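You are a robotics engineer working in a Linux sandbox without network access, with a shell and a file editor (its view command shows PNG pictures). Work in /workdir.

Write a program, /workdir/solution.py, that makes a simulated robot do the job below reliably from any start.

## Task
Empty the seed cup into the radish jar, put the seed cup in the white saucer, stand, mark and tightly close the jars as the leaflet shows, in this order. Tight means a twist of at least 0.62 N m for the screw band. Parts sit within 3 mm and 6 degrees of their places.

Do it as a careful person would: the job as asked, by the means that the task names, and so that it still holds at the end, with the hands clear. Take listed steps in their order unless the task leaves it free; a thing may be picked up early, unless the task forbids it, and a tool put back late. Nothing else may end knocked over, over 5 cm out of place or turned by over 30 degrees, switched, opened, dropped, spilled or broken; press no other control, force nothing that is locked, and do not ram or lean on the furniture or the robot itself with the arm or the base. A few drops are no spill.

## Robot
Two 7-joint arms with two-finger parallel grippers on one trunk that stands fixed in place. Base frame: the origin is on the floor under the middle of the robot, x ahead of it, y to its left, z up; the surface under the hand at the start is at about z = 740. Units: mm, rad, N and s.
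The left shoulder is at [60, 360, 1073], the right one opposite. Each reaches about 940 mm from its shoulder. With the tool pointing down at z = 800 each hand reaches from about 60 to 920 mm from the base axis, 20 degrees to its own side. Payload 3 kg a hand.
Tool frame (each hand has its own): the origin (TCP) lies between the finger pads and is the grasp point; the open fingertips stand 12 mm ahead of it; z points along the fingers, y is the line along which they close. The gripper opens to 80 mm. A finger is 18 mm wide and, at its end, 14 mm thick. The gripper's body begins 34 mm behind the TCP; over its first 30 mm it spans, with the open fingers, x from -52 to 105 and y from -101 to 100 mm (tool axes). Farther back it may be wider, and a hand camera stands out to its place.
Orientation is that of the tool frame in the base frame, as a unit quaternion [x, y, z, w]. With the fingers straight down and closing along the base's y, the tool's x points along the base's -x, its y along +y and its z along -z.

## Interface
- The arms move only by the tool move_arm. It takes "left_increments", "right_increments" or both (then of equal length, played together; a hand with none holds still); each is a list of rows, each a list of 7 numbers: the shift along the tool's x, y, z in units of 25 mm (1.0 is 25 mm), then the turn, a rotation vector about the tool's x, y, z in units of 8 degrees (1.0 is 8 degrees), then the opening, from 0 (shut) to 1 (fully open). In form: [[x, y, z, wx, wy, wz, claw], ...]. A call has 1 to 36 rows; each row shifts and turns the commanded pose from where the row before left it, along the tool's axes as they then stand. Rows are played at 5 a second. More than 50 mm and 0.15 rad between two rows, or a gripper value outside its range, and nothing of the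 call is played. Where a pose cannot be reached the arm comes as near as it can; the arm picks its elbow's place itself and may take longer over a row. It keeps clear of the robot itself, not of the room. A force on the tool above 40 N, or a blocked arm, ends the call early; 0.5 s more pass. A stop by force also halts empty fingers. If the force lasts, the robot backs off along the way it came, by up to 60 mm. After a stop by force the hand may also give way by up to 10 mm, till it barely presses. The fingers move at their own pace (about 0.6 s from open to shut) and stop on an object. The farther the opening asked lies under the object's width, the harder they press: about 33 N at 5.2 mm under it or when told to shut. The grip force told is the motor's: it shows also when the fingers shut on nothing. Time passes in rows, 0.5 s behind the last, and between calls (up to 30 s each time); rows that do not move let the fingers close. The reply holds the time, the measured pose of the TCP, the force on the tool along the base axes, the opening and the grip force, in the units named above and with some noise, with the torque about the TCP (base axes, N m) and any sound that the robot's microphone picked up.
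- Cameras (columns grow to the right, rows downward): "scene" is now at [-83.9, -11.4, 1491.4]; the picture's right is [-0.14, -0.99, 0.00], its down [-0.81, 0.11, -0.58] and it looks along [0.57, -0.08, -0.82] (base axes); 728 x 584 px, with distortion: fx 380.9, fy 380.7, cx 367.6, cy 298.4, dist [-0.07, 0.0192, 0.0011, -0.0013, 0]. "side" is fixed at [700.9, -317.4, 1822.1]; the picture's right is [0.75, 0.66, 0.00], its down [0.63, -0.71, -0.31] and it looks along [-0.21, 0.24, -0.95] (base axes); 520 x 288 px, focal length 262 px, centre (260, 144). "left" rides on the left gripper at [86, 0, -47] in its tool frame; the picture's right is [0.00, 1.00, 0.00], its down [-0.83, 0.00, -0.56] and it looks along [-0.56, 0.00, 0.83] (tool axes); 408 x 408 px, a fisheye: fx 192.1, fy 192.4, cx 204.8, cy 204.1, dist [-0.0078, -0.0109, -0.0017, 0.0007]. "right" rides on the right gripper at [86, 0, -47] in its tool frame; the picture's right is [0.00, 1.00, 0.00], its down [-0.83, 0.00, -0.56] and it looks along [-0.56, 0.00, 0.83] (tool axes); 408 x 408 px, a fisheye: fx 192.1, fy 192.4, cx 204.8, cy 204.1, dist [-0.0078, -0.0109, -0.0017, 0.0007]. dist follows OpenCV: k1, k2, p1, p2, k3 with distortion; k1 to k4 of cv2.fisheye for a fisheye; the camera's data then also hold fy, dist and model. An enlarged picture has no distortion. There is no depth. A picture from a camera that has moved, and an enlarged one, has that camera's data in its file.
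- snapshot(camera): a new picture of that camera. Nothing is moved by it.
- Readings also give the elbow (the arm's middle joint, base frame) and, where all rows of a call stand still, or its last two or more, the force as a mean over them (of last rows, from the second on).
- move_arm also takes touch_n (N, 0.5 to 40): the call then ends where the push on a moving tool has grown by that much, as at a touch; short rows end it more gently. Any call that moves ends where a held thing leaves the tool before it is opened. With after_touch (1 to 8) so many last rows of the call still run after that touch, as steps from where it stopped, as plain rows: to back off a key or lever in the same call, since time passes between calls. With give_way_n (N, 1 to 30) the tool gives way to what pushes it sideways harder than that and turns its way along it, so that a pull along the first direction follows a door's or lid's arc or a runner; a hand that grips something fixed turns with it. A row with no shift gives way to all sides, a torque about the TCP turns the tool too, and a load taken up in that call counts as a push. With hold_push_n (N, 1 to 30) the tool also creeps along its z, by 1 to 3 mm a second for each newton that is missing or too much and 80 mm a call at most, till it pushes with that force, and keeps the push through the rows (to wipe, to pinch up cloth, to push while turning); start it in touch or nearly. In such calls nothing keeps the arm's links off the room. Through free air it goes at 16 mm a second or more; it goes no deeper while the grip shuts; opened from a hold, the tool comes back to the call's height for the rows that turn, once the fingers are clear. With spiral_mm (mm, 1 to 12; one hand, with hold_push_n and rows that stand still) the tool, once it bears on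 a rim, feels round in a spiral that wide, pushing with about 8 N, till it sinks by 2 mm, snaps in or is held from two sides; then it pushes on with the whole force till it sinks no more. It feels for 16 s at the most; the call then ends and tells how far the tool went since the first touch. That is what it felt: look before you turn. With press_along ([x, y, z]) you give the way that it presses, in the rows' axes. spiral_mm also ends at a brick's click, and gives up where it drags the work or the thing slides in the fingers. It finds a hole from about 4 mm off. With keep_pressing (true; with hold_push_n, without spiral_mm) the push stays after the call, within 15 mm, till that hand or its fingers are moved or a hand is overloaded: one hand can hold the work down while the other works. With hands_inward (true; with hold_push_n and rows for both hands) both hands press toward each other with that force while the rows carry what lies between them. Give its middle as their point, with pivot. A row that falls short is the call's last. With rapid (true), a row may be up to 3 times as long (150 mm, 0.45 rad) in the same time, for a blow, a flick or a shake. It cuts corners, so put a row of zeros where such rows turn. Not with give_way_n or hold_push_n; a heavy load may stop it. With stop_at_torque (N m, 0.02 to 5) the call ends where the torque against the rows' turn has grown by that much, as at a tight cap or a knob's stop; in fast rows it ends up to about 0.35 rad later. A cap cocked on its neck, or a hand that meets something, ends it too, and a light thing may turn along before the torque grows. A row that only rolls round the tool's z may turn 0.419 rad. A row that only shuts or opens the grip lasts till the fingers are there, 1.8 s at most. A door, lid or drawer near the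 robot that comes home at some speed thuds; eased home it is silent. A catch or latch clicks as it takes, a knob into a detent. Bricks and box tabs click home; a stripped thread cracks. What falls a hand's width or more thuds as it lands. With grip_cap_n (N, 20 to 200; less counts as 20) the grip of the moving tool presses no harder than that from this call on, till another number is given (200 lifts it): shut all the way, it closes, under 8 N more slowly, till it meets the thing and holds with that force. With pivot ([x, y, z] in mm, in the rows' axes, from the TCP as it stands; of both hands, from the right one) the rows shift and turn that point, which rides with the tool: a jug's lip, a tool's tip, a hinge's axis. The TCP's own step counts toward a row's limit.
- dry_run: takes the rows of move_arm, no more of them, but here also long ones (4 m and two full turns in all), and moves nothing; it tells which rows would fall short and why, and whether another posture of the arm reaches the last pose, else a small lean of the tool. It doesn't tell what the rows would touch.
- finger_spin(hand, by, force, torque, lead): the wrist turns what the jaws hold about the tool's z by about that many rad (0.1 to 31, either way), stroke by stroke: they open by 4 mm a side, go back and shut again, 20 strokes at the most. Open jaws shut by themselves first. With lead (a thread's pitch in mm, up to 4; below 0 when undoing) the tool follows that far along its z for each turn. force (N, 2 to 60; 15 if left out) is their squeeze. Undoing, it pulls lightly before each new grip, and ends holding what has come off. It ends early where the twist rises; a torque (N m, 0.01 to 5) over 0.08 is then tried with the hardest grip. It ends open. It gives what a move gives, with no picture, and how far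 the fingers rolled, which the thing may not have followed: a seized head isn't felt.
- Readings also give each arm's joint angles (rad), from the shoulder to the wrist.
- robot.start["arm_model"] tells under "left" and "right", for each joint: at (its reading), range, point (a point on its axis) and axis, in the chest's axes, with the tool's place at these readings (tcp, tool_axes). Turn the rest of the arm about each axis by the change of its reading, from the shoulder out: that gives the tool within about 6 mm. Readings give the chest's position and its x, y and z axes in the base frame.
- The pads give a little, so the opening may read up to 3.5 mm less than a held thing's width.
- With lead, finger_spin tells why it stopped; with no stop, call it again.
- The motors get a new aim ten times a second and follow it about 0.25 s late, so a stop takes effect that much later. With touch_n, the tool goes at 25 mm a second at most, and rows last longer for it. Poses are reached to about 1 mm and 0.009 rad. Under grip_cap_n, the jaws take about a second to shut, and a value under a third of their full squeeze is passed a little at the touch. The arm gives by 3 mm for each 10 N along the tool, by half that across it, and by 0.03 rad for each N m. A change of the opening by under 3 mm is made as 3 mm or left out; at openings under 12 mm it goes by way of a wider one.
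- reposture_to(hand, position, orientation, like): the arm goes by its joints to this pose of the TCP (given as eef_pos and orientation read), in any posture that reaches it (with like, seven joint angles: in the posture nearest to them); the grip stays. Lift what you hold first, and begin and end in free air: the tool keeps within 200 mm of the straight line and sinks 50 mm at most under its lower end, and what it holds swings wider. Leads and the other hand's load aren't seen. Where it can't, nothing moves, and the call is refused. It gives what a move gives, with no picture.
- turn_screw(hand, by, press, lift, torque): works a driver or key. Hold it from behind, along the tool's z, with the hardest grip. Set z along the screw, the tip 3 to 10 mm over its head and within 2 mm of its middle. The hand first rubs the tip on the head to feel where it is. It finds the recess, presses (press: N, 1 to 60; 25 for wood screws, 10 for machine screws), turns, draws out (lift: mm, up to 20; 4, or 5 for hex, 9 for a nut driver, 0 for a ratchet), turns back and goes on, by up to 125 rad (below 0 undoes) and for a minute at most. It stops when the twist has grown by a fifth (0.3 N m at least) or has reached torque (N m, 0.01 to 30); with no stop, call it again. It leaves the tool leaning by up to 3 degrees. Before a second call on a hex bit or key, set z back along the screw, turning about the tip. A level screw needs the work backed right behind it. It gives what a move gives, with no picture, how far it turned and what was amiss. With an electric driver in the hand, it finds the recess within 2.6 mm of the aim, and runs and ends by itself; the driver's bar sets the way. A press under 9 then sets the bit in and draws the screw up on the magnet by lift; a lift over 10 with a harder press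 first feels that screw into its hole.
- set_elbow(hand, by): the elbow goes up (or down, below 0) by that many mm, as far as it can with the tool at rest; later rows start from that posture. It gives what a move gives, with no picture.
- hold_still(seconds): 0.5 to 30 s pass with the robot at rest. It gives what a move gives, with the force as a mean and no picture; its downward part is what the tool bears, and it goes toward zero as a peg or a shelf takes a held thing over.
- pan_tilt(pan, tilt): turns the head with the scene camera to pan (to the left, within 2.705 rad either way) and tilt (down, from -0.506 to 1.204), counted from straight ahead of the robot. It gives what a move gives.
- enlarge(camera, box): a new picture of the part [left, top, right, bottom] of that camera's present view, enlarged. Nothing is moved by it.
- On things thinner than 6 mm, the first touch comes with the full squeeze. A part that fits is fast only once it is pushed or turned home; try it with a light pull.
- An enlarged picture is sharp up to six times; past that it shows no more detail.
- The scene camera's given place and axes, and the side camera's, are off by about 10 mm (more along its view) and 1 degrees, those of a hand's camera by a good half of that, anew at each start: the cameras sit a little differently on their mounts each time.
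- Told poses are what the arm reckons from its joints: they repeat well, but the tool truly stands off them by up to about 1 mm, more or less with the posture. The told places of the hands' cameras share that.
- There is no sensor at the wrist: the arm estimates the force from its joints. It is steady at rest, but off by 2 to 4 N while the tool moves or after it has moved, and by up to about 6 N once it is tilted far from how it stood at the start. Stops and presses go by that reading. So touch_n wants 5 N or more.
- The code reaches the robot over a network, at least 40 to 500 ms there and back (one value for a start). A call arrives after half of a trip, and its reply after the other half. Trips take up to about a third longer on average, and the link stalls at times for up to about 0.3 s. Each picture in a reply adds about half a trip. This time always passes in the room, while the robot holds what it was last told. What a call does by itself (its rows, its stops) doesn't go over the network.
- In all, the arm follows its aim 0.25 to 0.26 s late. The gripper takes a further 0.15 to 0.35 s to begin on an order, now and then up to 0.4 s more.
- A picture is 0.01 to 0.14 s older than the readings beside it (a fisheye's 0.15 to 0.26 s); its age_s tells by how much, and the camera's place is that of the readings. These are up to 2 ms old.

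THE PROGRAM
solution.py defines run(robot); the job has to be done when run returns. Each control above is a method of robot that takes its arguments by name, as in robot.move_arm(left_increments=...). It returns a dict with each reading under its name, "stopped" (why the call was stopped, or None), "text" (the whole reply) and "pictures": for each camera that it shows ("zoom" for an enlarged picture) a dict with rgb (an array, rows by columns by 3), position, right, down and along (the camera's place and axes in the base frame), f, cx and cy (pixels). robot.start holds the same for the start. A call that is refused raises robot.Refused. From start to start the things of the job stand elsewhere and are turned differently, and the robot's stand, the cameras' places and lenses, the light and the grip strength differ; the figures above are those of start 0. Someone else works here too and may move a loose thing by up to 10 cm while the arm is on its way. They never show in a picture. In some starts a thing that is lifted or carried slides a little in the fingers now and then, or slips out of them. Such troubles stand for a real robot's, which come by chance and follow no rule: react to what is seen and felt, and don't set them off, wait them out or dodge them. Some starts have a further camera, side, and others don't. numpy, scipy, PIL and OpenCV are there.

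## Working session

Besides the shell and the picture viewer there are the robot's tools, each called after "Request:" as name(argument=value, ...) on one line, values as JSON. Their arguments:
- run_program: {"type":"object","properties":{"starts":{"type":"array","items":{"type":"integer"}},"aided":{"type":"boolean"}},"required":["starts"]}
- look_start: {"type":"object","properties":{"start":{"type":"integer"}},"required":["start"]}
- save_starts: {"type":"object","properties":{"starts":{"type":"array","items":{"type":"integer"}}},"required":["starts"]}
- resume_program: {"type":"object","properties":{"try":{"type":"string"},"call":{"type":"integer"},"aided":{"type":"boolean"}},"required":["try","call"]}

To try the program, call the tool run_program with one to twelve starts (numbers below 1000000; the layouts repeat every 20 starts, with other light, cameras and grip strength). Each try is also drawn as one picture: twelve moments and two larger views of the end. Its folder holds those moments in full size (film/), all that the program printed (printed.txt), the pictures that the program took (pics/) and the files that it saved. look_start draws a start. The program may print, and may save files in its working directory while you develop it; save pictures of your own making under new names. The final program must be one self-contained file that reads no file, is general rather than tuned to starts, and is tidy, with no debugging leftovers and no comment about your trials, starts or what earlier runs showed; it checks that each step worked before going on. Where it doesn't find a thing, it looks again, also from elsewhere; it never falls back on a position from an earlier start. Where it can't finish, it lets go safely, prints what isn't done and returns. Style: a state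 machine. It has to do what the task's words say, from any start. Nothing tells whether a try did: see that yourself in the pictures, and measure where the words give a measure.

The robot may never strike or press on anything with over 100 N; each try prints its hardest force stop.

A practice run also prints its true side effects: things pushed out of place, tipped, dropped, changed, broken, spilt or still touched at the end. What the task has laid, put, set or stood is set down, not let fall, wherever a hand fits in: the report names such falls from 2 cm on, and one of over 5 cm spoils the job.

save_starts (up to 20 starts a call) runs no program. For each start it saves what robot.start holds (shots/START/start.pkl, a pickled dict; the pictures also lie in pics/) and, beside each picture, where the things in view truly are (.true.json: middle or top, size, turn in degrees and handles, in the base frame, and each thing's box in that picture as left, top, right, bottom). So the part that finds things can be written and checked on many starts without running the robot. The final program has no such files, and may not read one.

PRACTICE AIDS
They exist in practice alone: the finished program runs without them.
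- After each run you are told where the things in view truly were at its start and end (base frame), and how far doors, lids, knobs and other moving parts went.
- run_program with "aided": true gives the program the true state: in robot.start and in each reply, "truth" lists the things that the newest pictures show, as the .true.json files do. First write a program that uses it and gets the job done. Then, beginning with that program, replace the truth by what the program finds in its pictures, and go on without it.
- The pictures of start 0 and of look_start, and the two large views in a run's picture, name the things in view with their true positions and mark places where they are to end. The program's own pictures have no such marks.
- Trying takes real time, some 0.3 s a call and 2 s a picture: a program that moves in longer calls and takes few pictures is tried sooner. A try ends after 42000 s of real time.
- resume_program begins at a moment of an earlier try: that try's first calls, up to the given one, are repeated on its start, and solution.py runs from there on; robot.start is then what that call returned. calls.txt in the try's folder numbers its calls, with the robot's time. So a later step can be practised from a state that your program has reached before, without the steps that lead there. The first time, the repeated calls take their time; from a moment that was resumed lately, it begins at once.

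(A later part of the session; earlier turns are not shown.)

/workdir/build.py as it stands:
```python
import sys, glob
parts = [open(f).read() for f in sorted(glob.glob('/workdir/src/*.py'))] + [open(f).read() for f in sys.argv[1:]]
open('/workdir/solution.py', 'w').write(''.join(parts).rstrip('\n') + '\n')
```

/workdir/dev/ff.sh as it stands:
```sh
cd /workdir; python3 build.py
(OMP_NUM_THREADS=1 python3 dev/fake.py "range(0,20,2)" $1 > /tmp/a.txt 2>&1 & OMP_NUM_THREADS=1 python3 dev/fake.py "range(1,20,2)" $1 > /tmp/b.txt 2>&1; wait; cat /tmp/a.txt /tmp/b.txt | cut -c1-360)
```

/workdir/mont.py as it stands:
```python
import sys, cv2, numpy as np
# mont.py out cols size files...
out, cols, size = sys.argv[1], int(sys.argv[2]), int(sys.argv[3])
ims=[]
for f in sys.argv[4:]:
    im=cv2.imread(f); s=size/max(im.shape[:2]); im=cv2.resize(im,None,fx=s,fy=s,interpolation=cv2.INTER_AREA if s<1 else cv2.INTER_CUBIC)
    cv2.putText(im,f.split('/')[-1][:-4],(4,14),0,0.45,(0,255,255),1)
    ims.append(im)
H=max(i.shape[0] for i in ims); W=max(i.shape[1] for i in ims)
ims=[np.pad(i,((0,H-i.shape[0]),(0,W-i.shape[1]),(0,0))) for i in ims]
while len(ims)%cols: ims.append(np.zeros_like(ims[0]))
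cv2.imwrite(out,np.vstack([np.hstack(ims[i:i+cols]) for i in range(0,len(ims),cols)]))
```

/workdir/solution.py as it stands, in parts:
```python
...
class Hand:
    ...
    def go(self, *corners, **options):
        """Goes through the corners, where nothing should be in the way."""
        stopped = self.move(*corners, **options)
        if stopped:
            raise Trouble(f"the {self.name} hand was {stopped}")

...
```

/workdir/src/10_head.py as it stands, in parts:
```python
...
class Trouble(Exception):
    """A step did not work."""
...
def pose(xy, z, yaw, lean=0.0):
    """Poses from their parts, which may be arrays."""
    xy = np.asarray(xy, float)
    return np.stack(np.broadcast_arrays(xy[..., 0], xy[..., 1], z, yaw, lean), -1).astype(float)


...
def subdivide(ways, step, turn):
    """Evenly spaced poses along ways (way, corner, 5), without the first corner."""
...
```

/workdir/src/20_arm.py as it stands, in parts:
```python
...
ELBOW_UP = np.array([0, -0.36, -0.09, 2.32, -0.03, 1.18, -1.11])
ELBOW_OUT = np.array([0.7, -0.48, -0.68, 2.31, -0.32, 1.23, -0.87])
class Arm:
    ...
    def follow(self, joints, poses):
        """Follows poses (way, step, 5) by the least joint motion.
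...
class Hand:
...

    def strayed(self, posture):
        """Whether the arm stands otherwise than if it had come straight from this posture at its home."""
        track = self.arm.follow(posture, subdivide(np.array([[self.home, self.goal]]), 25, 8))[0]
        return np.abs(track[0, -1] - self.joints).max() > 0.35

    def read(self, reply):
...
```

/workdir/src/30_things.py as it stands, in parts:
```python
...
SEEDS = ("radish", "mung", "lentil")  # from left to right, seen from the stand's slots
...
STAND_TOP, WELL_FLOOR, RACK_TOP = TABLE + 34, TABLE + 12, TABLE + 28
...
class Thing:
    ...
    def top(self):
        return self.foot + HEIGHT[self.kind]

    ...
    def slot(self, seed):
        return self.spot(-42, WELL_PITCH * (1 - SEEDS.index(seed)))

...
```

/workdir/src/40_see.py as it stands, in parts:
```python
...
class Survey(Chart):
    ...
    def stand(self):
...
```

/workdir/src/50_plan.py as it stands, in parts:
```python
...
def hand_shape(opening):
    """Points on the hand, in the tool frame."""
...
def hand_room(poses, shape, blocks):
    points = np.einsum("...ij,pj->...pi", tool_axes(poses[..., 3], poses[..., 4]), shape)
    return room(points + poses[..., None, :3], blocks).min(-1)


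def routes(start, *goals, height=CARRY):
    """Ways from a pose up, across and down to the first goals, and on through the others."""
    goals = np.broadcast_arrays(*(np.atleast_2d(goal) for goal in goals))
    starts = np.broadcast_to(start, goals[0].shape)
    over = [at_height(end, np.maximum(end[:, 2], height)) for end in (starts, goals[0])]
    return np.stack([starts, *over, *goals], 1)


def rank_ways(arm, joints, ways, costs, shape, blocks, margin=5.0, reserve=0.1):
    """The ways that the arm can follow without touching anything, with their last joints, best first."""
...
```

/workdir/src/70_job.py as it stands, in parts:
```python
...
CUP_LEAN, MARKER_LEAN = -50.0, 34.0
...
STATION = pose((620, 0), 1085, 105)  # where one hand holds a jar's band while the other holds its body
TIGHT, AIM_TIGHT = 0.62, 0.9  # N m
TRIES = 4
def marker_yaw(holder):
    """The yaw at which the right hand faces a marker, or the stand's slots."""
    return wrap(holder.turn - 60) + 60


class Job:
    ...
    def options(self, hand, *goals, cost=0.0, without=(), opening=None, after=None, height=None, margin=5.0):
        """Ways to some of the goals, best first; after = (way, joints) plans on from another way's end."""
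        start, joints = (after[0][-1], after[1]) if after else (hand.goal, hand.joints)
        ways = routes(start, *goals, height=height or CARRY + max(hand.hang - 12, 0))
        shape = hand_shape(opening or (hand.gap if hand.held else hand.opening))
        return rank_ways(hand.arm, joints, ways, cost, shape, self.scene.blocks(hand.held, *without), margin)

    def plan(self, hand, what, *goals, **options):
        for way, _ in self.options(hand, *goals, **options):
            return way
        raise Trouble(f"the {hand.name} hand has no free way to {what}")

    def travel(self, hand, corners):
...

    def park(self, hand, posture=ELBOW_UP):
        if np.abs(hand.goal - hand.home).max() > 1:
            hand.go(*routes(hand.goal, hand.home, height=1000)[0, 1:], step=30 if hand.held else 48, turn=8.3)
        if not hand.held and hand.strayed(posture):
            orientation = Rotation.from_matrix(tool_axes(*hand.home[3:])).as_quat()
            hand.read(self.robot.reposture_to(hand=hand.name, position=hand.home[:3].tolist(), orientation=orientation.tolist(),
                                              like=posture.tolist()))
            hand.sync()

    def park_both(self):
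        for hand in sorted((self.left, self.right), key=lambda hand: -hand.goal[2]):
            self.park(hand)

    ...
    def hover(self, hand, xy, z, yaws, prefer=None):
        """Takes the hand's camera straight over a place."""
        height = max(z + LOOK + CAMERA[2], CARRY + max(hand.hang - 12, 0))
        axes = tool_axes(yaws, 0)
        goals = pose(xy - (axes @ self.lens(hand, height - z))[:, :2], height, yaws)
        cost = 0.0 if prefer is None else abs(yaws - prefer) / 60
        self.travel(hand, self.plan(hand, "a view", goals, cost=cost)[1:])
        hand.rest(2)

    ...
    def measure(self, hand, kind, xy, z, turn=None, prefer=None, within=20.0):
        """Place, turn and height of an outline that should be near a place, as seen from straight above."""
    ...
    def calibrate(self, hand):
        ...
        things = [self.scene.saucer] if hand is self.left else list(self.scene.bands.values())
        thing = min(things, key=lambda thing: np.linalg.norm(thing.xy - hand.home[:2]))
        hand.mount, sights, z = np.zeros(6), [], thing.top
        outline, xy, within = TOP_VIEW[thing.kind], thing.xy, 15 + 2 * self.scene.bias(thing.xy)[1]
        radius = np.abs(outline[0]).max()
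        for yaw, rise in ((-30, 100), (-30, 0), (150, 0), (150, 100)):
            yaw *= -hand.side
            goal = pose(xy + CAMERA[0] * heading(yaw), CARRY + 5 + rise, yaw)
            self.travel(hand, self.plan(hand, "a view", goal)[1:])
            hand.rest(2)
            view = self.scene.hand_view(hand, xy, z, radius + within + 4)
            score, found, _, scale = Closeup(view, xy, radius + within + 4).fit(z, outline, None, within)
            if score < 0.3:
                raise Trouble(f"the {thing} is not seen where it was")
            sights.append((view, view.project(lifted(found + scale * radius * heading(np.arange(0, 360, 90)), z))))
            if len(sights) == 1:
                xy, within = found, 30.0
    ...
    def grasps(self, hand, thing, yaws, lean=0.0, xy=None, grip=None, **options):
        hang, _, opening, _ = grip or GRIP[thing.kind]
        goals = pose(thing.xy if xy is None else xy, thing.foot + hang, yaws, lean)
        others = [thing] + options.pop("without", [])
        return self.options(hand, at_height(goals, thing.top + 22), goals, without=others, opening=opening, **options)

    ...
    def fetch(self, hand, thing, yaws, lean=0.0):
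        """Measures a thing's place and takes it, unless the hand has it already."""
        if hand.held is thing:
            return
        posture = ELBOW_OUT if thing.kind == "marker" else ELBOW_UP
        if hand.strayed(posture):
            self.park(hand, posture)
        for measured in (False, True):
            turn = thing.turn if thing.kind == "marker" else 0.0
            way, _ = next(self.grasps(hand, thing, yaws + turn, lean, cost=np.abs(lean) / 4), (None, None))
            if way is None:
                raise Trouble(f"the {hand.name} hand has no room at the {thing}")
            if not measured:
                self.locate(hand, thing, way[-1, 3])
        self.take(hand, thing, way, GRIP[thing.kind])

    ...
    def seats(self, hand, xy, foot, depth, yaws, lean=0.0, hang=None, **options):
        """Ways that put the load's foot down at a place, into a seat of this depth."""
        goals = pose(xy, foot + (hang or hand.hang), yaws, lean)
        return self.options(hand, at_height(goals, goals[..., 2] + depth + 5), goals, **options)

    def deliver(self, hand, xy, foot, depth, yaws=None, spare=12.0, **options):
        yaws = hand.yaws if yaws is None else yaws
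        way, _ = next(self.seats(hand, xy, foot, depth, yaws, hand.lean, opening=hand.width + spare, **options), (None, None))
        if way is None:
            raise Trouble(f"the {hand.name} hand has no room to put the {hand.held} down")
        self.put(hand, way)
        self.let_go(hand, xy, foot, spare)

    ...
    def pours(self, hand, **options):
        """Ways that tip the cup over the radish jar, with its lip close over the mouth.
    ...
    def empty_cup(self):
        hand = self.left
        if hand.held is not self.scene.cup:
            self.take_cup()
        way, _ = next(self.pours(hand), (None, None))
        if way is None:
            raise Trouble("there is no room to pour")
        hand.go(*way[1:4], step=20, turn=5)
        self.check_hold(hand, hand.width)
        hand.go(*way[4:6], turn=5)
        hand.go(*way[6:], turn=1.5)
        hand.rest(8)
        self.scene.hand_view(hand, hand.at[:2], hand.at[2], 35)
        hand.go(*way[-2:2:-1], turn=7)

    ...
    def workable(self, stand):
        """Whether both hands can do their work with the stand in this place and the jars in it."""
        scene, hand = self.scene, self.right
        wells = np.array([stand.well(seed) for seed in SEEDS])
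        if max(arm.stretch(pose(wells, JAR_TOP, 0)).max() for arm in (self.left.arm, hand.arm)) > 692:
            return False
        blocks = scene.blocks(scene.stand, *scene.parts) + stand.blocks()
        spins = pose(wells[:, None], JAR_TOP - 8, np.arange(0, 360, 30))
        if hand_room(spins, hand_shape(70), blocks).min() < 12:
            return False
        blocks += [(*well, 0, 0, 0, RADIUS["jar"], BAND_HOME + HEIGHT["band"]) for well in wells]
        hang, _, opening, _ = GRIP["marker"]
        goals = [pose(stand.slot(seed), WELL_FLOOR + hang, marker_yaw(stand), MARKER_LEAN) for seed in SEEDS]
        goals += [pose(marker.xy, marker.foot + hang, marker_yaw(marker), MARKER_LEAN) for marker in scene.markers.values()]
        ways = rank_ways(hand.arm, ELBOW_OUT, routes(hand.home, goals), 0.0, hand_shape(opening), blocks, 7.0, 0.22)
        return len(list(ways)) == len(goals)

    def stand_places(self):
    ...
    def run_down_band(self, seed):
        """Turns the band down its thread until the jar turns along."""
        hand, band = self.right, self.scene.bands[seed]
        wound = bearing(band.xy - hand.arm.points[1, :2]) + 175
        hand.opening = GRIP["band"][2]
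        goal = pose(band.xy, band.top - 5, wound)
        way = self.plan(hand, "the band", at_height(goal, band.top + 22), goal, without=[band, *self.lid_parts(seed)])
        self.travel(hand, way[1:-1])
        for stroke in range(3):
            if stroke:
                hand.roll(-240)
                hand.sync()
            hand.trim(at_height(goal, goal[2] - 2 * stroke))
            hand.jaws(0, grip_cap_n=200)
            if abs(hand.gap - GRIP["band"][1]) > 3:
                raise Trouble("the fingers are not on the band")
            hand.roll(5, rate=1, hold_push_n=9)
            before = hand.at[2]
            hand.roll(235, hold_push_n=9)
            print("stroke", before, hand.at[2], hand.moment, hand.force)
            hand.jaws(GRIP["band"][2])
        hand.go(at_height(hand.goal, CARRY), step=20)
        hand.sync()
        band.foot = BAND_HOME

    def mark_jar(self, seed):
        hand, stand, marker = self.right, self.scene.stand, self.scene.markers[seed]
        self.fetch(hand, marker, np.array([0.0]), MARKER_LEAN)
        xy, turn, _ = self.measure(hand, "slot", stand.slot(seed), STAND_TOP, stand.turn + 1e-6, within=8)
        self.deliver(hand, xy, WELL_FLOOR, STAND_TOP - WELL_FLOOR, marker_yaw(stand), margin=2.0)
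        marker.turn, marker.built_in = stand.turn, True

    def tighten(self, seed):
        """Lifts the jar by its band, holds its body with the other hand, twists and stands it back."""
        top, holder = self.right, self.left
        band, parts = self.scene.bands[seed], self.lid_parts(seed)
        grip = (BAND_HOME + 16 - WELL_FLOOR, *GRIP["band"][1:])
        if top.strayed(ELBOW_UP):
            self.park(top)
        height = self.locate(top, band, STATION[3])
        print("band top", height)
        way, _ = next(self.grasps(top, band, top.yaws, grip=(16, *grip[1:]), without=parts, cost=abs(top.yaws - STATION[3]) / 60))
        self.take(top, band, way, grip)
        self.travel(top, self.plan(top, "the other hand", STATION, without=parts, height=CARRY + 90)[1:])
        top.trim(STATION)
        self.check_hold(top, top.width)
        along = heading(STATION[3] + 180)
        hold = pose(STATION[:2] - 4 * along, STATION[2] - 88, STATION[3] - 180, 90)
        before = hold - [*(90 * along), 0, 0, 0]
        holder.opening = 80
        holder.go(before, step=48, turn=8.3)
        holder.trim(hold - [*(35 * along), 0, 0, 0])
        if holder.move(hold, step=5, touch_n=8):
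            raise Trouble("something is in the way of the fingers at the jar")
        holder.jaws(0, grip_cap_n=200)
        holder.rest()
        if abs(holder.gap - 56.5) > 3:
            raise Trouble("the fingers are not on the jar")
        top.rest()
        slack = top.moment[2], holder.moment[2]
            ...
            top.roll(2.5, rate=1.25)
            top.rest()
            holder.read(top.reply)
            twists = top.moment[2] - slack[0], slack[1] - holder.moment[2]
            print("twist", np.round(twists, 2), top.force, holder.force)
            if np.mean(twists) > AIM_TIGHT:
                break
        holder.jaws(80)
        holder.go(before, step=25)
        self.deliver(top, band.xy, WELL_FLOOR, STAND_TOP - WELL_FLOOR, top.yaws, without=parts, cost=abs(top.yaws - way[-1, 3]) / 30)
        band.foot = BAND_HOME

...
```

```bash
cd /workdir && python3 - <<'E'
p='src/70_job.py'; s=open(p).read()
s=s.replace('''    def plan(self, hand, what, *goals, **options):
        for way, _ in self.options(hand, *goals, **options):
            return way
        raise Trouble(f"the {hand.name} hand has no free way to {what}")
''','''    def plan(self, hand, what, search, *arguments, **options):
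        """The best way that a search finds: from where the hand is, or else by way of its home."""
        for way, _ in search(hand, *arguments, **options):
            return way
        for posture in (ELBOW_UP, ELBOW_OUT):
            for way, _ in search(hand, *arguments, after=([hand.home], posture), **options):
                self.park(hand, posture)
                return way
        raise Trouble(f"the {hand.name} hand has no free way to {what}")
''')
s=s.replace('''    def park(self, hand, posture=ELBOW_UP):''','''    def park(self, hand, posture=None):''')
s=s.replace("if not hand.held and hand.strayed(posture):","if posture is not None and np.abs(hand.joints - posture).max() > 0.1:")
s=s.replace('''        posture = ELBOW_OUT if thing.kind == "marker" else ELBOW_UP
        if hand.strayed(posture):
            self.park(hand, posture)
''','''        if hand.strayed():
            self.park(hand, ELBOW_UP)
''')
s=s.replace('''        if top.strayed(ELBOW_UP):
            self.park(top)
''','''        if top.strayed():
            self.park(top, ELBOW_UP)
''')
s=s.replace('self.plan(hand, "a view", goals, cost=cost)','self.plan(hand, "a view", self.options, goals, cost=cost)')
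s=s.replace('self.plan(hand, "a view", goal)','self.plan(hand, "a view", self.options, goal)')
s=s.replace('''            way, _ = next(self.grasps(hand, thing, yaws + turn, lean, cost=np.abs(lean) / 4), (None, None))
            if way is None:
                raise Trouble(f"the {hand.name} hand has no room at the {thing}")
''','''            way = self.plan(hand, f"the {thing}", self.grasps, thing, yaws + turn, lean, cost=np.abs(lean) / 4)
''')
s=s.replace('''        way, _ = next(self.seats(hand, xy, foot, depth, yaws, hand.lean, opening=hand.width + spare, **options), (None, None))
        if way is None:
            raise Trouble(f"the {hand.name} hand has no room to put the {hand.held} down")
''','''        way = self.plan(hand, f"the {hand.held}'s place", self.seats, xy, foot, depth, yaws, hand.lean,
                        opening=hand.width + spare, **options)
''')
s=s.replace('''        way, _ = next(self.pours(hand), (None, None))
        if way is None:
            raise Trouble("there is no room to pour")
''','''        way = self.plan(hand, "pour", self.pours)
''')
s=s.replace('self.plan(hand, "the band", at_height','self.plan(hand, "the band", self.options, at_height')
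s=s.replace('''        way, _ = next(self.grasps(top, band, top.yaws, grip=(16, *grip[1:]), without=parts, cost=abs(top.yaws - STATION[3]) / 60))''','''        way = self.plan(top, "the band", self.grasps, band, top.yaws, grip=(16, *grip[1:]), without=parts,
                        cost=abs(top.yaws - STATION[3]) / 60)''')
s=s.replace('self.plan(top, "the other hand", STATION,','self.plan(top, "the other hand", self.options, STATION,')
s=s.replace('''        others = [thing] + options.pop("without", [])''','''        others = [thing, *options.pop("without", ())]''')
s=s.replace('''        goals = [pose(stand.slot(seed), WELL_FLOOR + hang, marker_yaw(stand), MARKER_LEAN) for seed in SEEDS]
        goals += [pose(marker.xy, marker.foot + hang, marker_yaw(marker), MARKER_LEAN) for marker in scene.markers.values()]
        ways = rank_ways(hand.arm, ELBOW_OUT, routes(hand.home, goals), 0.0, hand_shape(opening), blocks, 7.0, 0.22)
        return len(list(ways)) == len(goals)
''','''        picks = np.array([pose(marker.xy, marker.foot + hang, marker.turn, MARKER_LEAN) for marker in scene.markers.values()])
        if hand_room(picks, hand_shape(opening + 16), blocks).min() < 8:
            return False
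        ways = routes(hand.home, [pose(stand.slot(seed), WELL_FLOOR + hang, marker_yaw(stand), MARKER_LEAN) for seed in SEEDS])
        return any(len(list(rank_ways(hand.arm, posture, ways, 0.0, hand_shape(opening), blocks, 7.0, 0.22))) == len(ways)
                   for posture in (ELBOW_UP, ELBOW_OUT))
''')
s=s.replace('''        self.fetch(hand, marker, np.array([0.0]), MARKER_LEAN)
        xy, turn, _ = self.measure(hand, "slot", stand.slot(seed), STAND_TOP, stand.turn + 1e-6, within=8)
''','''        xy, turn, _ = self.measure(hand, "slot", stand.slot(seed), STAND_TOP, stand.turn + 1e-6, within=8)
        self.fetch(hand, marker, np.array([0.0, 180.0]), MARKER_LEAN)
''')
s=s.replace('''    def park_both(self):
        for hand in sorted((self.left, self.right), key=lambda hand: -hand.goal[2]):
            self.park(hand)''','''    def park_both(self):
        for hand in sorted((self.left, self.right), key=lambda hand: -hand.goal[2]):
            self.park(hand, None if hand.held else ELBOW_UP)''')
open(p,'w').write(s)
p='src/20_arm.py'; s=open(p).read()
s=s.replace('''    def strayed(self, posture):
        """Whether the arm stands otherwise than if it had come straight from this posture at its home."""
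        track = self.arm.follow(posture, subdivide(np.array([[self.home, self.goal]]), 25, 8))[0]
        return np.abs(track[0, -1] - self.joints).max() > 0.35
''','''    def strayed(self):
        """Whether the arm stands otherwise than if it had come straight from its home."""
        track = self.arm.follow(ELBOW_UP, subdivide(np.array([[self.home, self.goal]]), 25, 8))[0]
        return np.abs(track[0, -1] - self.joints).max() > 0.6
''')
open(p,'w').write(s)
E
bash dev/ff.sh
```

```text
0 688s 381 calls cpu 6 stand ([697.0, -4.0], 8.0) -> [685.   0.] 0 ['cup:120/-50', 'stand:-172'] Done.
2 661s 367 calls cpu 5 stand ([617.0, 8.0], 1.0) -> [617.   8.] 1 ['cup:-180/-50'] Done.
4 684s 382 calls cpu 6 stand ([620.0, 46.0], 63.0) -> [620.  46.] 63 ['radish jar:-60', 'cup:-75/-50'] Done.
6 666s 377 calls cpu 5 stand ([683.0, -16.0], -3.0) -> [655.   0.] 0 ['cup:-120/-50', 'stand:-3']    LIMIT tighten the radish jar left [ 500.  400. 1120.  -60.    0.] [0.63 1.05 0.91 0.52 1.21 1.15 0.93] 26.0 Done.
8 708s 388 calls cpu 10 stand ([794.0, 59.0], 96.0) -> [685.  30.] 15 ['cup:120/-50', 'lentil jar:-165', 'stand:-84'] Done.
10 688s 389 calls cpu 7 stand ([709.0, -9.0], 26.0) -> [670. -15.] 0 ['radish jar:-90', 'cup:-135/-50', 'stand:-154'] Done.
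12 664s 375 calls cpu 6 stand ([614.0, 45.0], 5.0) -> [610.  60.] 0 ['cup:-30/-50', 'stand:-175'] Done.
14 685s 381 calls cpu 6 stand ([613.0, 60.0], 82.0) -> [613.  60.] 82 ['cup:-90', 'cup:90/-50'] Done.
16 665s 377 calls cpu 5 stand ([705.0, 46.0], -4.0) -> [685.  30.] 15 ['cup:-60/-50', 'stand:-184']    LIMIT tighten the lentil jar left [596.  91. 997. -75.  90.] [1.35 1.22 1.45 0.52 0.68 1.17 1.17] 44.0 Done.
18 703s 389 calls cpu 9 stand ([728.0, 39.0], -1.0) -> [685.  30.] 15 ['cup:105/-50', 'radish jar:-120', 'stand:-181'] Done.
1 704s 394 calls cpu 10 stand ([615.0, -37.0], 104.0) -> [610. -30.] 75 ['radish jar:-60', 'cup:120/-50', 'stand:-76'] Done.
3 683s 383 calls cpu 9 stand ([572.0, 3.0], -90.0) -> [580.   0.] 45 ['cup:-120/-50', 'stand:-90'] Done.
5 685s 381 calls cpu 13 stand ([556.0, -97.0], -90.0) -> [625. -45.] 0 ['cup:-60/-50', 'stand:-90']    LIMIT tighten the lentil jar left [596.  91. 997. -75.  90.] [0.65 1.01 0.93 0.52 1.23 1.16 0.92] 19.0 Done.
7 686s 382 calls cpu 6 stand ([601.0, -6.0], -39.0) -> [610.   0.] 0 ['cup:-165/-50', 'stand:-219']    LIMIT tighten the lentil jar left [596.  91. 997. -75.  90.] [0.61 1.07 0.88 0.52 1.19 1.16 0.92] 47.0 Done.
9 667s 377 calls cpu 6 stand ([676.0, 48.0], 5.0) -> [670.  45.] 15 ['cup:-120/-50', 'stand:-175'] Done.
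11 664s 377 calls cpu 5 stand ([643.0, -5.0], -16.0) -> [640.   0.] 0 ['cup:-165/-50', 'stand:-196'] Done.
13 684s 378 calls cpu 8 stand ([776.0, 0.0], 63.0) -> [685.   0.] 0 ['cup:-165/-50', 'stand:-117'] Done.
15 658s 366 calls cpu 5 stand ([552.0, -12.0], 88.0) -> [552. -12.] 88 ['cup:75/-50'] Done.
17 673s 378 calls cpu 5 stand ([712.0, 35.0], -4.0) -> [670.  15.] 0 ['cup:-60/-50', 'stand:-184']    LIMIT tighten the radish jar right [ 500. -400. 1120.   60.   -0.] [0.41 1.07 0.29 0.65 2.32 0.54 1.79] 19.0 Done.
19 708s 394 calls cpu 17 stand ([598.0, -81.0], -113.0) -> [625. -45.] 0 ['cup:-120', 'cup:135/-50', 'stand:-113']    LIMIT tighten the lentil jar left [596.  91. 997. -75.  90.] [0.65 1.01 0.93 0.52 1.23 1.16 0.92] 17.0 Done.
```

```bash
cd /workdir && python3 - <<'E'
p='src/70_job.py'; s=open(p).read()
s=s.replace("        holder.go(before, step=48, turn=8.3)\n","        holder.go(READY, before, step=48, turn=8.3)\n")
s=s.replace("        holder.go(before, step=25)\n","        holder.go(before, step=25)\n        holder.go(READY, step=48, turn=8.3)\n")
s=s.replace("TIGHT, AIM_TIGHT =","READY = pose((670, 400), 1100, -75)  # from where that other hand comes\nTIGHT, AIM_TIGHT =")
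open(p,'w').write(s)
E
cat > dev/log.py <<'E'


# ================= dev only
import time
np.set_printoptions(precision=1, suppress=True, linewidth=200)
NAMES = {"jar": "jar", "cup": "seed cup", "saucer": "saucer", "screen": "screen", "band": "screw band", "marker": "marker", "stand": "stand", "well": None, "slot": None}


class Spy:
    def __init__(self, robot):
        self._r, self.truth, self.t, self.n = robot, robot.start.get("truth") or [], 0, 0
        self.start, self.Refused = robot.start, robot.Refused

    def __getattr__(self, name):
        def call(**kw):
            reply = getattr(self._r, name)(**kw)
            self.n += 1
            self.t = reply.get("t", self.t)
            if reply.get("pictures") and reply.get("truth"):
                self.truth = reply["truth"]
            for l in reply["text"].split("\n"):
                if "sound" in l.lower() or "heard" in l.lower(): print(f"   [{self.n}] {l[:150]}")
            if reply.get("stopped") and "touch" not in str(reply["stopped"]): print(f"   [{self.n}] stopped: {reply['stopped'][:200]}")
            return reply
        return call

    def true(self, kind, xy):
        c = [t for t in self.truth if NAMES[kind] and t["name"].endswith(NAMES[kind])]
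        if not c: return None
        t = min(c, key=lambda t: np.linalg.norm(np.array((t.get("centre") or t["top"])[:2]) - xy))
        return np.array(t.get("centre") or t["top"], float), t.get("tilt"), t.get("yaw"), t.get("foot_top_z")


class LogJob(Job):
    def say(self, *a): print(f"[{self.robot.n} {self.robot.t:.0f}s]", *a, flush=True)

    def peek(self, hand, kind, what):
        if "truth" not in self.robot.start: return
        self.robot.snapshot(camera=hand.name)
        t = self.robot.true(kind, hand.at[:2])
        if t: self.say("  ", what, "true-tcp", t[0] - hand.at, "tilt", t[1], "yaw", t[2], t[3], "gap", hand.gap)

    def measure(self, hand, kind, xy, z, *a, **k):
        out = super().measure(hand, kind, xy, z, *a, **k)
        t = self.robot.true(kind, out[0])
        self.say("  measure", kind, out[0], "moved", out[0] - xy, "dz", round(out[2] - z, 1), "err", None if t is None else out[0] - t[0][:2])
        return out

    def calibrate(self, hand):
        super().calibrate(hand); self.say("  mount", hand.mount.round(2).tolist())

    def take(self, hand, thing, way, grip):
        super().take(hand, thing, way, grip); self.peek(hand, thing.kind, f"took {thing} {way[-1, 3:]}")

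    def let_go(self, hand, xy, foot, spare=12.0):
        kind, at = hand.held.kind, hand.at.copy()
        self.peek(hand, kind, f"seated {at} goal {hand.goal[2]:.1f} Fz {hand.force[2]}")
        super().let_go(hand, xy, foot, spare)


def run(robot):
    job = LogJob(Spy(robot))
    def logged(name, f):
        def g(): job.say(name); f()
        return g
    job.states = [(a, logged(a, b)) for a, b in job.states]
    job.run()
    job.say("end")
E
python3 build.py dev/log.py; OMP_NUM_THREADS=1 python3 dev/fake.py "[6,7]" | cut -c1-300
```

```text
6 668s 378 calls cpu 5 stand ([683.0, -16.0], -3.0) -> [655.   0.] 0 ['cup:-120/-50', 'stand:-3'] Done.
7 688s 383 calls cpu 6 stand ([601.0, -6.0], -39.0) -> [610.   0.] 0 ['cup:-165/-50', 'stand:-219'] Done.
```

Request:
run_program(starts=[2], aided=true)

```text
start 2: the program ran to its end; ended at 862 s after 431 calls; force stops 0; side effects: radish marker is still touched; picture: runs/014_start2/film.png
truly, at the start (base frame, mm): seed cup middle [563.0, 225.0, 763.0], turned 104.0 degrees; radish jar middle [730.0, 297.0, 798.0], turned 36.0 degrees; cup saucer top [602.0, 336.0, 750.0], turned -88.0 degrees; wooden jar stand middle [617.0, 8.0, 757.0], turned -89.0 degrees; radish marker middle [791.0, -426.0, 770.0], turned -91.0 degrees; sprouting screen middle [573.0, -245.0, 752.0], turned 70.0 degrees; mung jar middle [765.0, 383.0, 798.0], turned -90.0 degrees; mung marker middle [794.0, -266.0, 770.0], turned -91.0 degrees; sprouting screen middle [593.0, -342.0, 752.0], turned -91.0 degrees; lentil jar middle [765.0, 207.0, 798.0], turned -90.0 degrees; lentil marker middle [793.0, -346.0, 770.0], turned -91.0 degrees; sprouting screen middle [610.0, -422.0, 752.0], turned -161.0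 degrees; screw band middle [656.0, -256.0, 756.0], turned 65.0 degrees; screw band middle [688.0, -344.0, 756.0], turned 89.0 degrees; screw band middle [686.0, -432.0, 756.0], turned 89.0 degrees
truly, at the end (base frame, mm): seed cup middle [602.0, 336.0, 767.0], turned 149.0 degrees; radish jar middle [630.0, 95.0, 804.0], turned 128.0 degrees; cup saucer top [602.0, 336.0, 750.0], turned -88.0 degrees; wooden jar stand middle [617.0, 8.0, 757.0], turned -89.0 degrees; radish marker middle [587.0, 99.0, 798.0], turned -89.0 degrees; sprouting screen middle [630.0, 95.0, 857.0], turned 147.0 degrees; mung jar middle [631.0, 9.0, 804.0], turned 2.0 degrees; mung marker middle [795.0, -270.0, 770.0], turned -92.0 degrees; sprouting screen middle [631.0, 9.0, 857.0], turned 2.0 degrees; lentil jar middle [633.0, -79.0, 804.0], turned 3.0 degrees; lentil marker middle [793.0, -350.0, 770.0], turned -92.0 degrees; sprouting screen middle [633.0, -79.0, 857.0], turned -69.0 degrees; screw band middle [630.0, 95.0, 856.0], turned 99.0 degrees; screw band middle [631.0, 9.0, 856.0], turned 14.0 degrees; screw band middle [633.0, -79.0, 856.0], turned 84.0 degrees; jar board middle [695.0, 295.0, 745.0], turned -90.0 degrees
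869.7] goal 869.7 Fz 7.8 true-tcp [-0.2  1.4 -7.7] tilt 1 yaw 85.0 [852.0, 873.0] gap 54.7
[291 522s] start the radish jar's band
stroke 866.2 863.3 [-0.3 -0.3 -0.2] [ 1.3 -2.3 10.3]
stroke 865.2 862.1 [-0.2 -0.4  0.2] [-1.5 -3.1 11.2]
stroke 863.4 863.2 [-0.  -0.5 -0.1] [-0.3 -2.5  9.1]
[315 571s] start the mung jar's band
stroke 866.7 864.0 [ 0.1 -0.1 -0. ] [ 2.  -1.4  8.2]
stroke 864.8 861.7 [ 0.2  0.1 -0. ] [ 0.3 -4.   9.7]
stroke 863.4 863.0 [ 0. -0. -0.] [-0.2 -2.  10.3]
[340 622s] start the lentil jar's band
stroke 867.0 864.0 [-0.  -0.4 -0.1] [-1.4 -3.1  7.4]
stroke 864.9 861.6 [-0.2 -0.2 -0.1] [-1.  -1.3  9.6]
stroke 862.6 862.3 [ 0.  -0.4 -0.1] [-0.2 -1.3  8.3]
[365 673s] mark the radish jar
[368 677s]   measure slot [573.3  93.1] moved [ 0.9 -0.7] dz -2.2 err None
[374 686s]   measure marker [ 781.1 -431.1] moved [-6.9 -4.2] dz 4.6 err [-9.9 -5.1]
[383 700s]    took radish marker [-0.7 34. ] true-tcp [ 10.4   0.1 -16.6] tilt 0 yaw -92.0 [760.0, 808.0] gap 43.3
   [388] stopped: stopped in row 6 (right hand): the force on the tool changed by as much as was asked; the commanded pose now lies on the row's line, as far along as the tool got
Trying to mark the radish jar: the radish marker stops 22 mm over its seat
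[394 738s] mark the radish jar
[397 747s]   measure slot [573.4  93.3] moved [ 1.1 -0.5] dz -2.1 err None
   [402] stopped: stopped in row 5 (right hand): the force on the tool changed by as much as was asked; the commanded pose now lies on the row's line, as far along as the tool got
Trying to mark the radish jar: the radish marker stops 21 mm over its seat
[408 782s] mark the radish jar
[411 791s]   measure slot [573.2  93.3] moved [ 0.9 -0.5] dz -2.0 err None
   [416] stopped: stopped in row 5 (right hand): the force on the tool changed by as much as was asked; the commanded pose now lies on the row's line, as far along as the tool got
Trying to mark the radish jar: the radish marker stops 21 mm over its seat
[422 826s] mark the radish jar
[425 836s]   measure slot [573.2  93.4] moved [ 0.9 -0.4] dz -0.2 err None
   [430] stopped: stopped in row 6 (right hand): the force on the tool changed by as much as was asked; the commanded pose now lies on the row's line, as far along as the tool got
Trying to mark the radish jar: the radish marker stops 20 mm over its seat
Not done: mark the radish jar; mark the mung jar; mark the lentil jar; tighten the radish jar; tighten the mung jar; tighten the lentil jar; take the hands away
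[431 862s] end
```

```bash
cd /workdir && head -100 runs/014_start2/printed.txt | cut -c1-170
```

```text
[0 0s] find the things
[7 8s] set up the left camera
[19 37s]   mount [1.69, -1.05, -4.26, -0.53, 0.24, 0.28]
[19 37s] empty the seed cup into the radish jar
[25 44s]   measure jar [728.7 296.2] moved [ 2.2 -2.8] dz 0.0 err [-1.3 -0.8]
[28 48s]   measure cup [562.  224.3] moved [-3.1 -1.6] dz -1.0 err [-1.  -0.7]
[36 61s]    took cup [-180.  -50.] true-tcp [ 1.  -0.6 -6.9] tilt 0 yaw 104.0 [761.0, 795.0] gap 38.6
[43 92s] put the seed cup in the saucer
   [48] stopped: stopped in row 6 (left hand): the force on the tool changed by as much as was asked; the commanded pose now lies on the row's line, as far along as the t
[49 100s]    seated [601.1 335.4 773.5] goal 773.5 Fz 0.5 true-tcp [ 0.9  0.6 -6.5] tilt 0 yaw 149.0 [750.0, 784.0] gap 38.6
[51 103s] set up the right camera
[63 123s]   mount [6.71, 4.8, 7.25, -0.5, 0.08, 0.03]
[63 123s] bring the stand within reach
[66 128s] stand the radish jar
[69 132s]   measure jar [728.9 296.3] moved [0.3 0.1] dz -0.3 err [-1.1 -0.7]
[78 145s]    took radish jar [-120.    0.] true-tcp [  1.4   1.2 -47.8] tilt 0 yaw 35.0 [758.0, 864.0] gap 47.7
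[81 150s]   measure well [628.7  93.4] moved [ 0.4 -1.3] dz -0.2 err None
   [86] stopped: stopped in row 16 (left hand): the force on the tool changed by as much as was asked; the commanded pose now lies on the row's line, as far along as the 
[87 160s]    seated [629.5  93.3 852.5] goal 852.5 Fz 0.5 true-tcp [  0.5   1.7 -47.5] tilt 1 yaw 34.0 [752.0, 858.0] gap 47.7
[89 163s] stand the mung jar
[92 167s]   measure jar [763.6 382.4] moved [-0.7 -0.3] dz 1.8 err [-1.4 -0.6]
[101 180s]    took mung jar [-120.    0.] true-tcp [  0.1   0.6 -47.5] tilt 0 yaw -92.0 [759.0, 864.0] gap 48.1
[104 187s]   measure well [630.2   7.6] moved [ 0.5 -1.1] dz -1.0 err None
   [109] stopped: stopped in row 16 (left hand): the force on the tool changed by as much as was asked; the commanded pose now lies on the row's line, as far along as the
[110 197s]    seated [630.8   7.4 852.2] goal 852.2 Fz -0.9 true-tcp [  0.2   0.6 -47.2] tilt 0 yaw -92.0 [752.0, 857.0] gap 48.1
[112 199s] stand the lentil jar
[115 203s]   measure jar [763.9 206.5] moved [-1.8 -1.7] dz 1.5 err [-1.1 -0.5]
[124 215s]    took lentil jar [-120.    0.] true-tcp [  0.1   0.6 -47.9] tilt 0 yaw -92.0 [759.0, 865.0] gap 47.9
[127 222s]   measure well [632.  -78.2] moved [ 0.8 -1. ] dz -0.9 err None
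   [132] stopped: stopped in row 16 (left hand): the force on the tool changed by as much as was asked; the commanded pose now lies on the row's line, as far along as the
[133 232s]    seated [632.4 -78.3 852.3] goal 852.3 Fz 1.2 true-tcp [  0.6   0.3 -47.3] tilt 0 yaw -92.0 [752.0, 857.0] gap 47.9
[135 235s] put a screen on the radish jar
[139 242s]   measure screen [ 571.6 -245.6] moved [-2.8 -1.6] dz -0.6 err [-1.4 -0.6]
[148 255s]    took screen [150.   0.] true-tcp [  0.4  -0.8 -12. ] tilt 0 yaw 70.0 [761.0, 774.0] gap 47.5
[151 261s]   measure jar [629.   94.6] moved [0.2 1.1] dz 3.5 err [-2.  -0.4]
   [156] stopped: stopped in row 8 (right hand): the force on the tool changed by as much as was asked; the commanded pose now lies on the row's line, as far along as the
[157 270s]    seated [628.1  95.3 869.7] goal 869.7 Fz 1.3 true-tcp [  0.9  -0.3 -11.7] tilt 0 yaw 55.0 [851.0, 864.0] gap 47.5
[159 273s] put a screen on the mung jar
[162 277s]   measure screen [ 591.8 -343.1] moved [-0.4  0.2] dz -0.3 err [-1.2 -1.1]
[171 289s]    took screen [135.   0.] true-tcp [  0.4  -0.4 -12.1] tilt 0 yaw -91.0 [761.0, 774.0] gap 47.5
[174 296s]   measure jar [629.9   7.3] moved [-0.3 -0.3] dz 3.5 err [-1.1 -0.7]
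   [179] stopped: stopped in row 8 (right hand): the force on the tool changed by as much as was asked; the commanded pose now lies on the row's line, as far along as the
[180 304s]    seated [630.6   7.5 870. ] goal 870.0 Fz 1.3 true-tcp [  0.4  -0.5 -13. ] tilt 0 yaw -91.0 [851.0, 864.0] gap 47.5
[182 308s] put a screen on the lentil jar
[185 313s]   measure screen [ 609.1 -422.2] moved [-1.8  1.2] dz -0.7 err [-0.9 -0.2]
[193 324s]    took screen [135.   0.] true-tcp [  0.6  -0.4 -11.2] tilt 0 yaw -161.0 [761.0, 774.0] gap 47.5
[196 331s]   measure jar [631.7 -78.3] moved [-0.3 -0. ] dz 3.4 err [-1.3 -0.3]
   [201] stopped: stopped in row 8 (right hand): the force on the tool changed by as much as was asked; the commanded pose now lies on the row's line, as far along as the
[202 339s]    seated [631.9 -77.3 869.2] goal 869.2 Fz 0.6 true-tcp [  1.1  -0.7 -11.2] tilt 0 yaw -161.0 [851.0, 864.0] gap 47.5
[204 342s] put a band on the radish jar
[207 346s]   measure band [ 654.4 -256. ] moved [ 1.1 -0.8] dz 0.3 err [-1.6 -0. ]
[216 358s]    took band [105.   0.] true-tcp [-0.1 -0.6 -8.2] tilt 0 yaw 66.0 [760.0, 781.0] gap 55.1
[219 365s]   measure screen [628.1  94.2] moved [-0.9 -0.3] dz 0.9 err [-0.9 -0.8]
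   [224] stopped: stopped in row 9 (right hand): the force on the tool changed by as much as was asked; the commanded pose now lies on the row's line, as far along as the
[226 390s]    seated [632.2  97.6 870.7] goal 870.7 Fz 8.0 true-tcp [-0.2 -0.6 -8.7] tilt 1 yaw 99.0 [851.0, 873.0] gap 54.9
[228 394s] put a band on the mung jar
[231 399s]   measure band [ 686.8 -344.4] moved [ 0.3 -0.6] dz 0.7 err [-1.2 -0.4]
[240 411s]    took band [30.  0.] true-tcp [ 0.4  0.7 -7.7] tilt 0 yaw 89.0 [761.0, 782.0] gap 54.9
[243 417s]   measure screen [630.2   7.2] moved [ 0.3 -0.1] dz 1.0 err [-0.8  0.2]
   [248] stopped: stopped in row 10 (right hand): the force on the tool changed by as much as was asked; the commanded pose now lies on the row's line, as far along as th
[250 443s]    seated [634.3   8.4 868.3] goal 868.3 Fz 9.4 true-tcp [ 0.7 -0.4 -6.3] tilt 1 yaw 13.0 [851.0, 874.0] gap 54.7
[252 447s] put a band on the lentil jar
Trying to put a band on the lentil jar: no band is seen where it was
[267 467s] put a band on the lentil jar
[270 475s]   measure band [ 685.  -432.5] moved [-0.1  0.2] dz 0.4 err [-1.  -0.5]
[279 487s]    took band [75.  0.] true-tcp [-0.2  1.  -7.7] tilt 0 yaw 89.0 [761.0, 781.0] gap 54.7
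[282 493s]   measure screen [631.7 -78.8] moved [ 0.  -0.5] dz 0.8 err [-1.3  0.2]
   [287] stopped: stopped in row 7 (right hand): the force on the tool changed by as much as was asked; the commanded pose now lies on the row's line, as far along as the
[289 519s]    seated [633.2 -76.4 869.7] goal 869.7 Fz 7.8 true-tcp [-0.2  1.4 -7.7] tilt 1 yaw 85.0 [852.0, 873.0] gap 54.7
[291 522s] start the radish jar's band
stroke 866.2 863.3 [-0.3 -0.3 -0.2] [ 1.3 -2.3 10.3]
stroke 865.2 862.1 [-0.2 -0.4  0.2] [-1.5 -3.1 11.2]
stroke 863.4 863.2 [-0.  -0.5 -0.1] [-0.3 -2.5  9.1]
[315 571s] start the mung jar's band
stroke 866.7 864.0 [ 0.1 -0.1 -0. ] [ 2.  -1.4  8.2]
stroke 864.8 861.7 [ 0.2  0.1 -0. ] [ 0.3 -4.   9.7]
stroke 863.4 863.0 [ 0. -0. -0.] [-0.2 -2.  10.3]
[340 622s] start the lentil jar's band
stroke 867.0 864.0 [-0.  -0.4 -0.1] [-1.4 -3.1  7.4]
stroke 864.9 861.6 [-0.2 -0.2 -0.1] [-1.  -1.3  9.6]
stroke 862.6 862.3 [ 0.  -0.4 -0.1] [-0.2 -1.3  8.3]
[365 673s] mark the radish jar
[368 677s]   measure slot [573.3  93.1] moved [ 0.9 -0.7] dz -2.2 err None
[374 686s]   measure marker [ 781.1 -431.1] moved [-6.9 -4.2] dz 4.6 err [-9.9 -5.1]
[383 700s]    took radish marker [-0.7 34. ] true-tcp [ 10.4   0.1 -16.6] tilt 0 yaw -92.0 [760.0, 808.0] gap 43.3
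   [388] stopped: stopped in row 6 (right hand): the force on the tool changed by as much as was asked; the commanded pose now lies on the row's line, as far along as the
Trying to mark the radish jar: the radish marker stops 22 mm over its seat
[394 738s] mark the radish jar
[397 747s]   measure slot [573.4  93.3] moved [ 1.1 -0.5] dz -2.1 err None
   [402] stopped: stopped in row 5 (right hand): the force on the tool changed by as much as was asked; the commanded pose now lies on the row's line, as far along as the
Trying to mark the radish jar: the radish marker stops 21 mm over its seat
[408 782s] mark the radish jar
[411 791s]   measure slot [573.2  93.3] moved [ 0.9 -0.5] dz -2.0 err None
   [416] stopped: stopped in row 5 (right hand): the force on the tool changed by as much as was asked; the commanded pose now lies on the row's line, as far along as the
Trying to mark the radish jar: the radish marker stops 21 mm over its seat
[422 826s] mark the radish jar
[425 836s]   measure slot [573.2  93.4] moved [ 0.9 -0.4] dz -0.2 err None
   [430] stopped: stopped in row 6 (right hand): the force on the tool changed by as much as was asked; the commanded pose now lies on the row's line, as far along as the
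Trying to mark the radish jar: the radish marker stops 20 mm over its seat
Not done: mark the radish jar; mark the mung jar; mark the lentil jar; tighten the radish jar; tighten the mung jar; tighten the lentil jar; take the hands away
```

View /workdir/runs/014_start2/film.png

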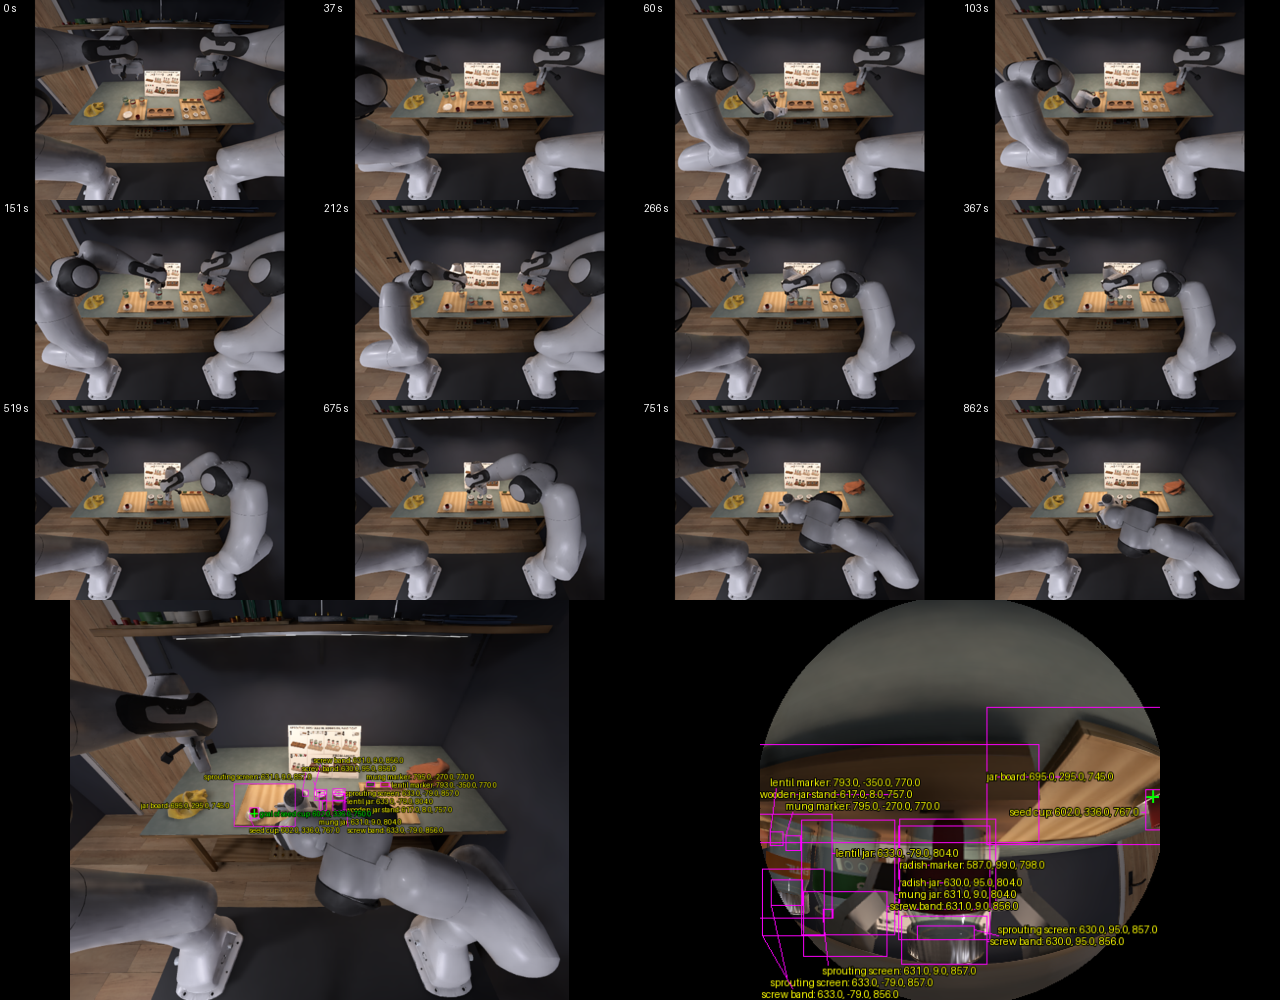

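```bash
cd /workdir && ls runs/014_start2/pics | grep png | tr '\n' ' ' | cut -c1-1800; echo; sed -n '222,227p;246,251p;254,256p' runs/014_start2/calls.txt | cut -c1-330
```

```text
000_left.png 000_right.png 000_scene.png 000_side.png 006_scene.png 007_zoom.png 008_zoom.png 012_zoom.png 015_zoom.png 020_zoom.png 023_zoom.png 027_zoom.png 031_zoom.png 034_zoom.png 045_left.png 054_zoom.png 063_left.png 069_zoom.png 073_zoom.png 077_zoom.png 080_zoom.png 084_zoom.png 087_zoom.png 098_left.png 101_zoom.png 109_left.png 114_zoom.png 125_left.png 128_zoom.png 135_left.png 141_zoom.png 151_left.png 154_zoom.png 161_left.png 168_zoom.png 178_right.png 181_zoom.png 188_right.png 193_zoom.png 203_right.png 207_zoom.png 213_right.png 219_zoom.png 227_right.png 231_zoom.png 237_right.png 242_zoom.png 252_right.png 255_zoom.png 264_right.png 269_zoom.png 278_right.png 282_zoom.png 290_right.png 295_zoom.png 298_zoom.png 301_zoom.png 307_zoom.png 308_zoom.png 311_zoom.png 320_right.png 324_zoom.png 332_right.png 416_zoom.png 419_zoom.png 422_zoom.png 431_right.png 442_zoom.png 443_zoom.png 446_zoom.png 457_zoom.png 458_zoom.png 462_zoom.png 472_zoom.png 473_zoom.png 477_zoom.png 

222 369.3 s move_arm
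223 370.3 s move_arm
224 373.0 s move_arm
225 390.4 s move_arm
226 390.7 s snapshot
227 392.4 s move_arm
246 422.1 s move_arm
247 423.1 s move_arm
248 425.9 s move_arm
249 443.3 s move_arm
250 443.6 s snapshot
251 445.5 s move_arm
254 451.5 s move_arm
255 451.8 s enlarge
256 453.4 s move_arm
```

```bash
cd /workdir/runs/014_start2/pics && python3 /workdir/mont.py /workdir/pics/m.png 4 400 295_zoom.png 298_zoom.png 301_zoom.png 311_zoom.png 416_zoom.png 419_zoom.png 422_zoom.png 054_zoom.png 324_zoom.png 332_right.png 431_right.png 181_zoom.png
```

```text
(no output)
```

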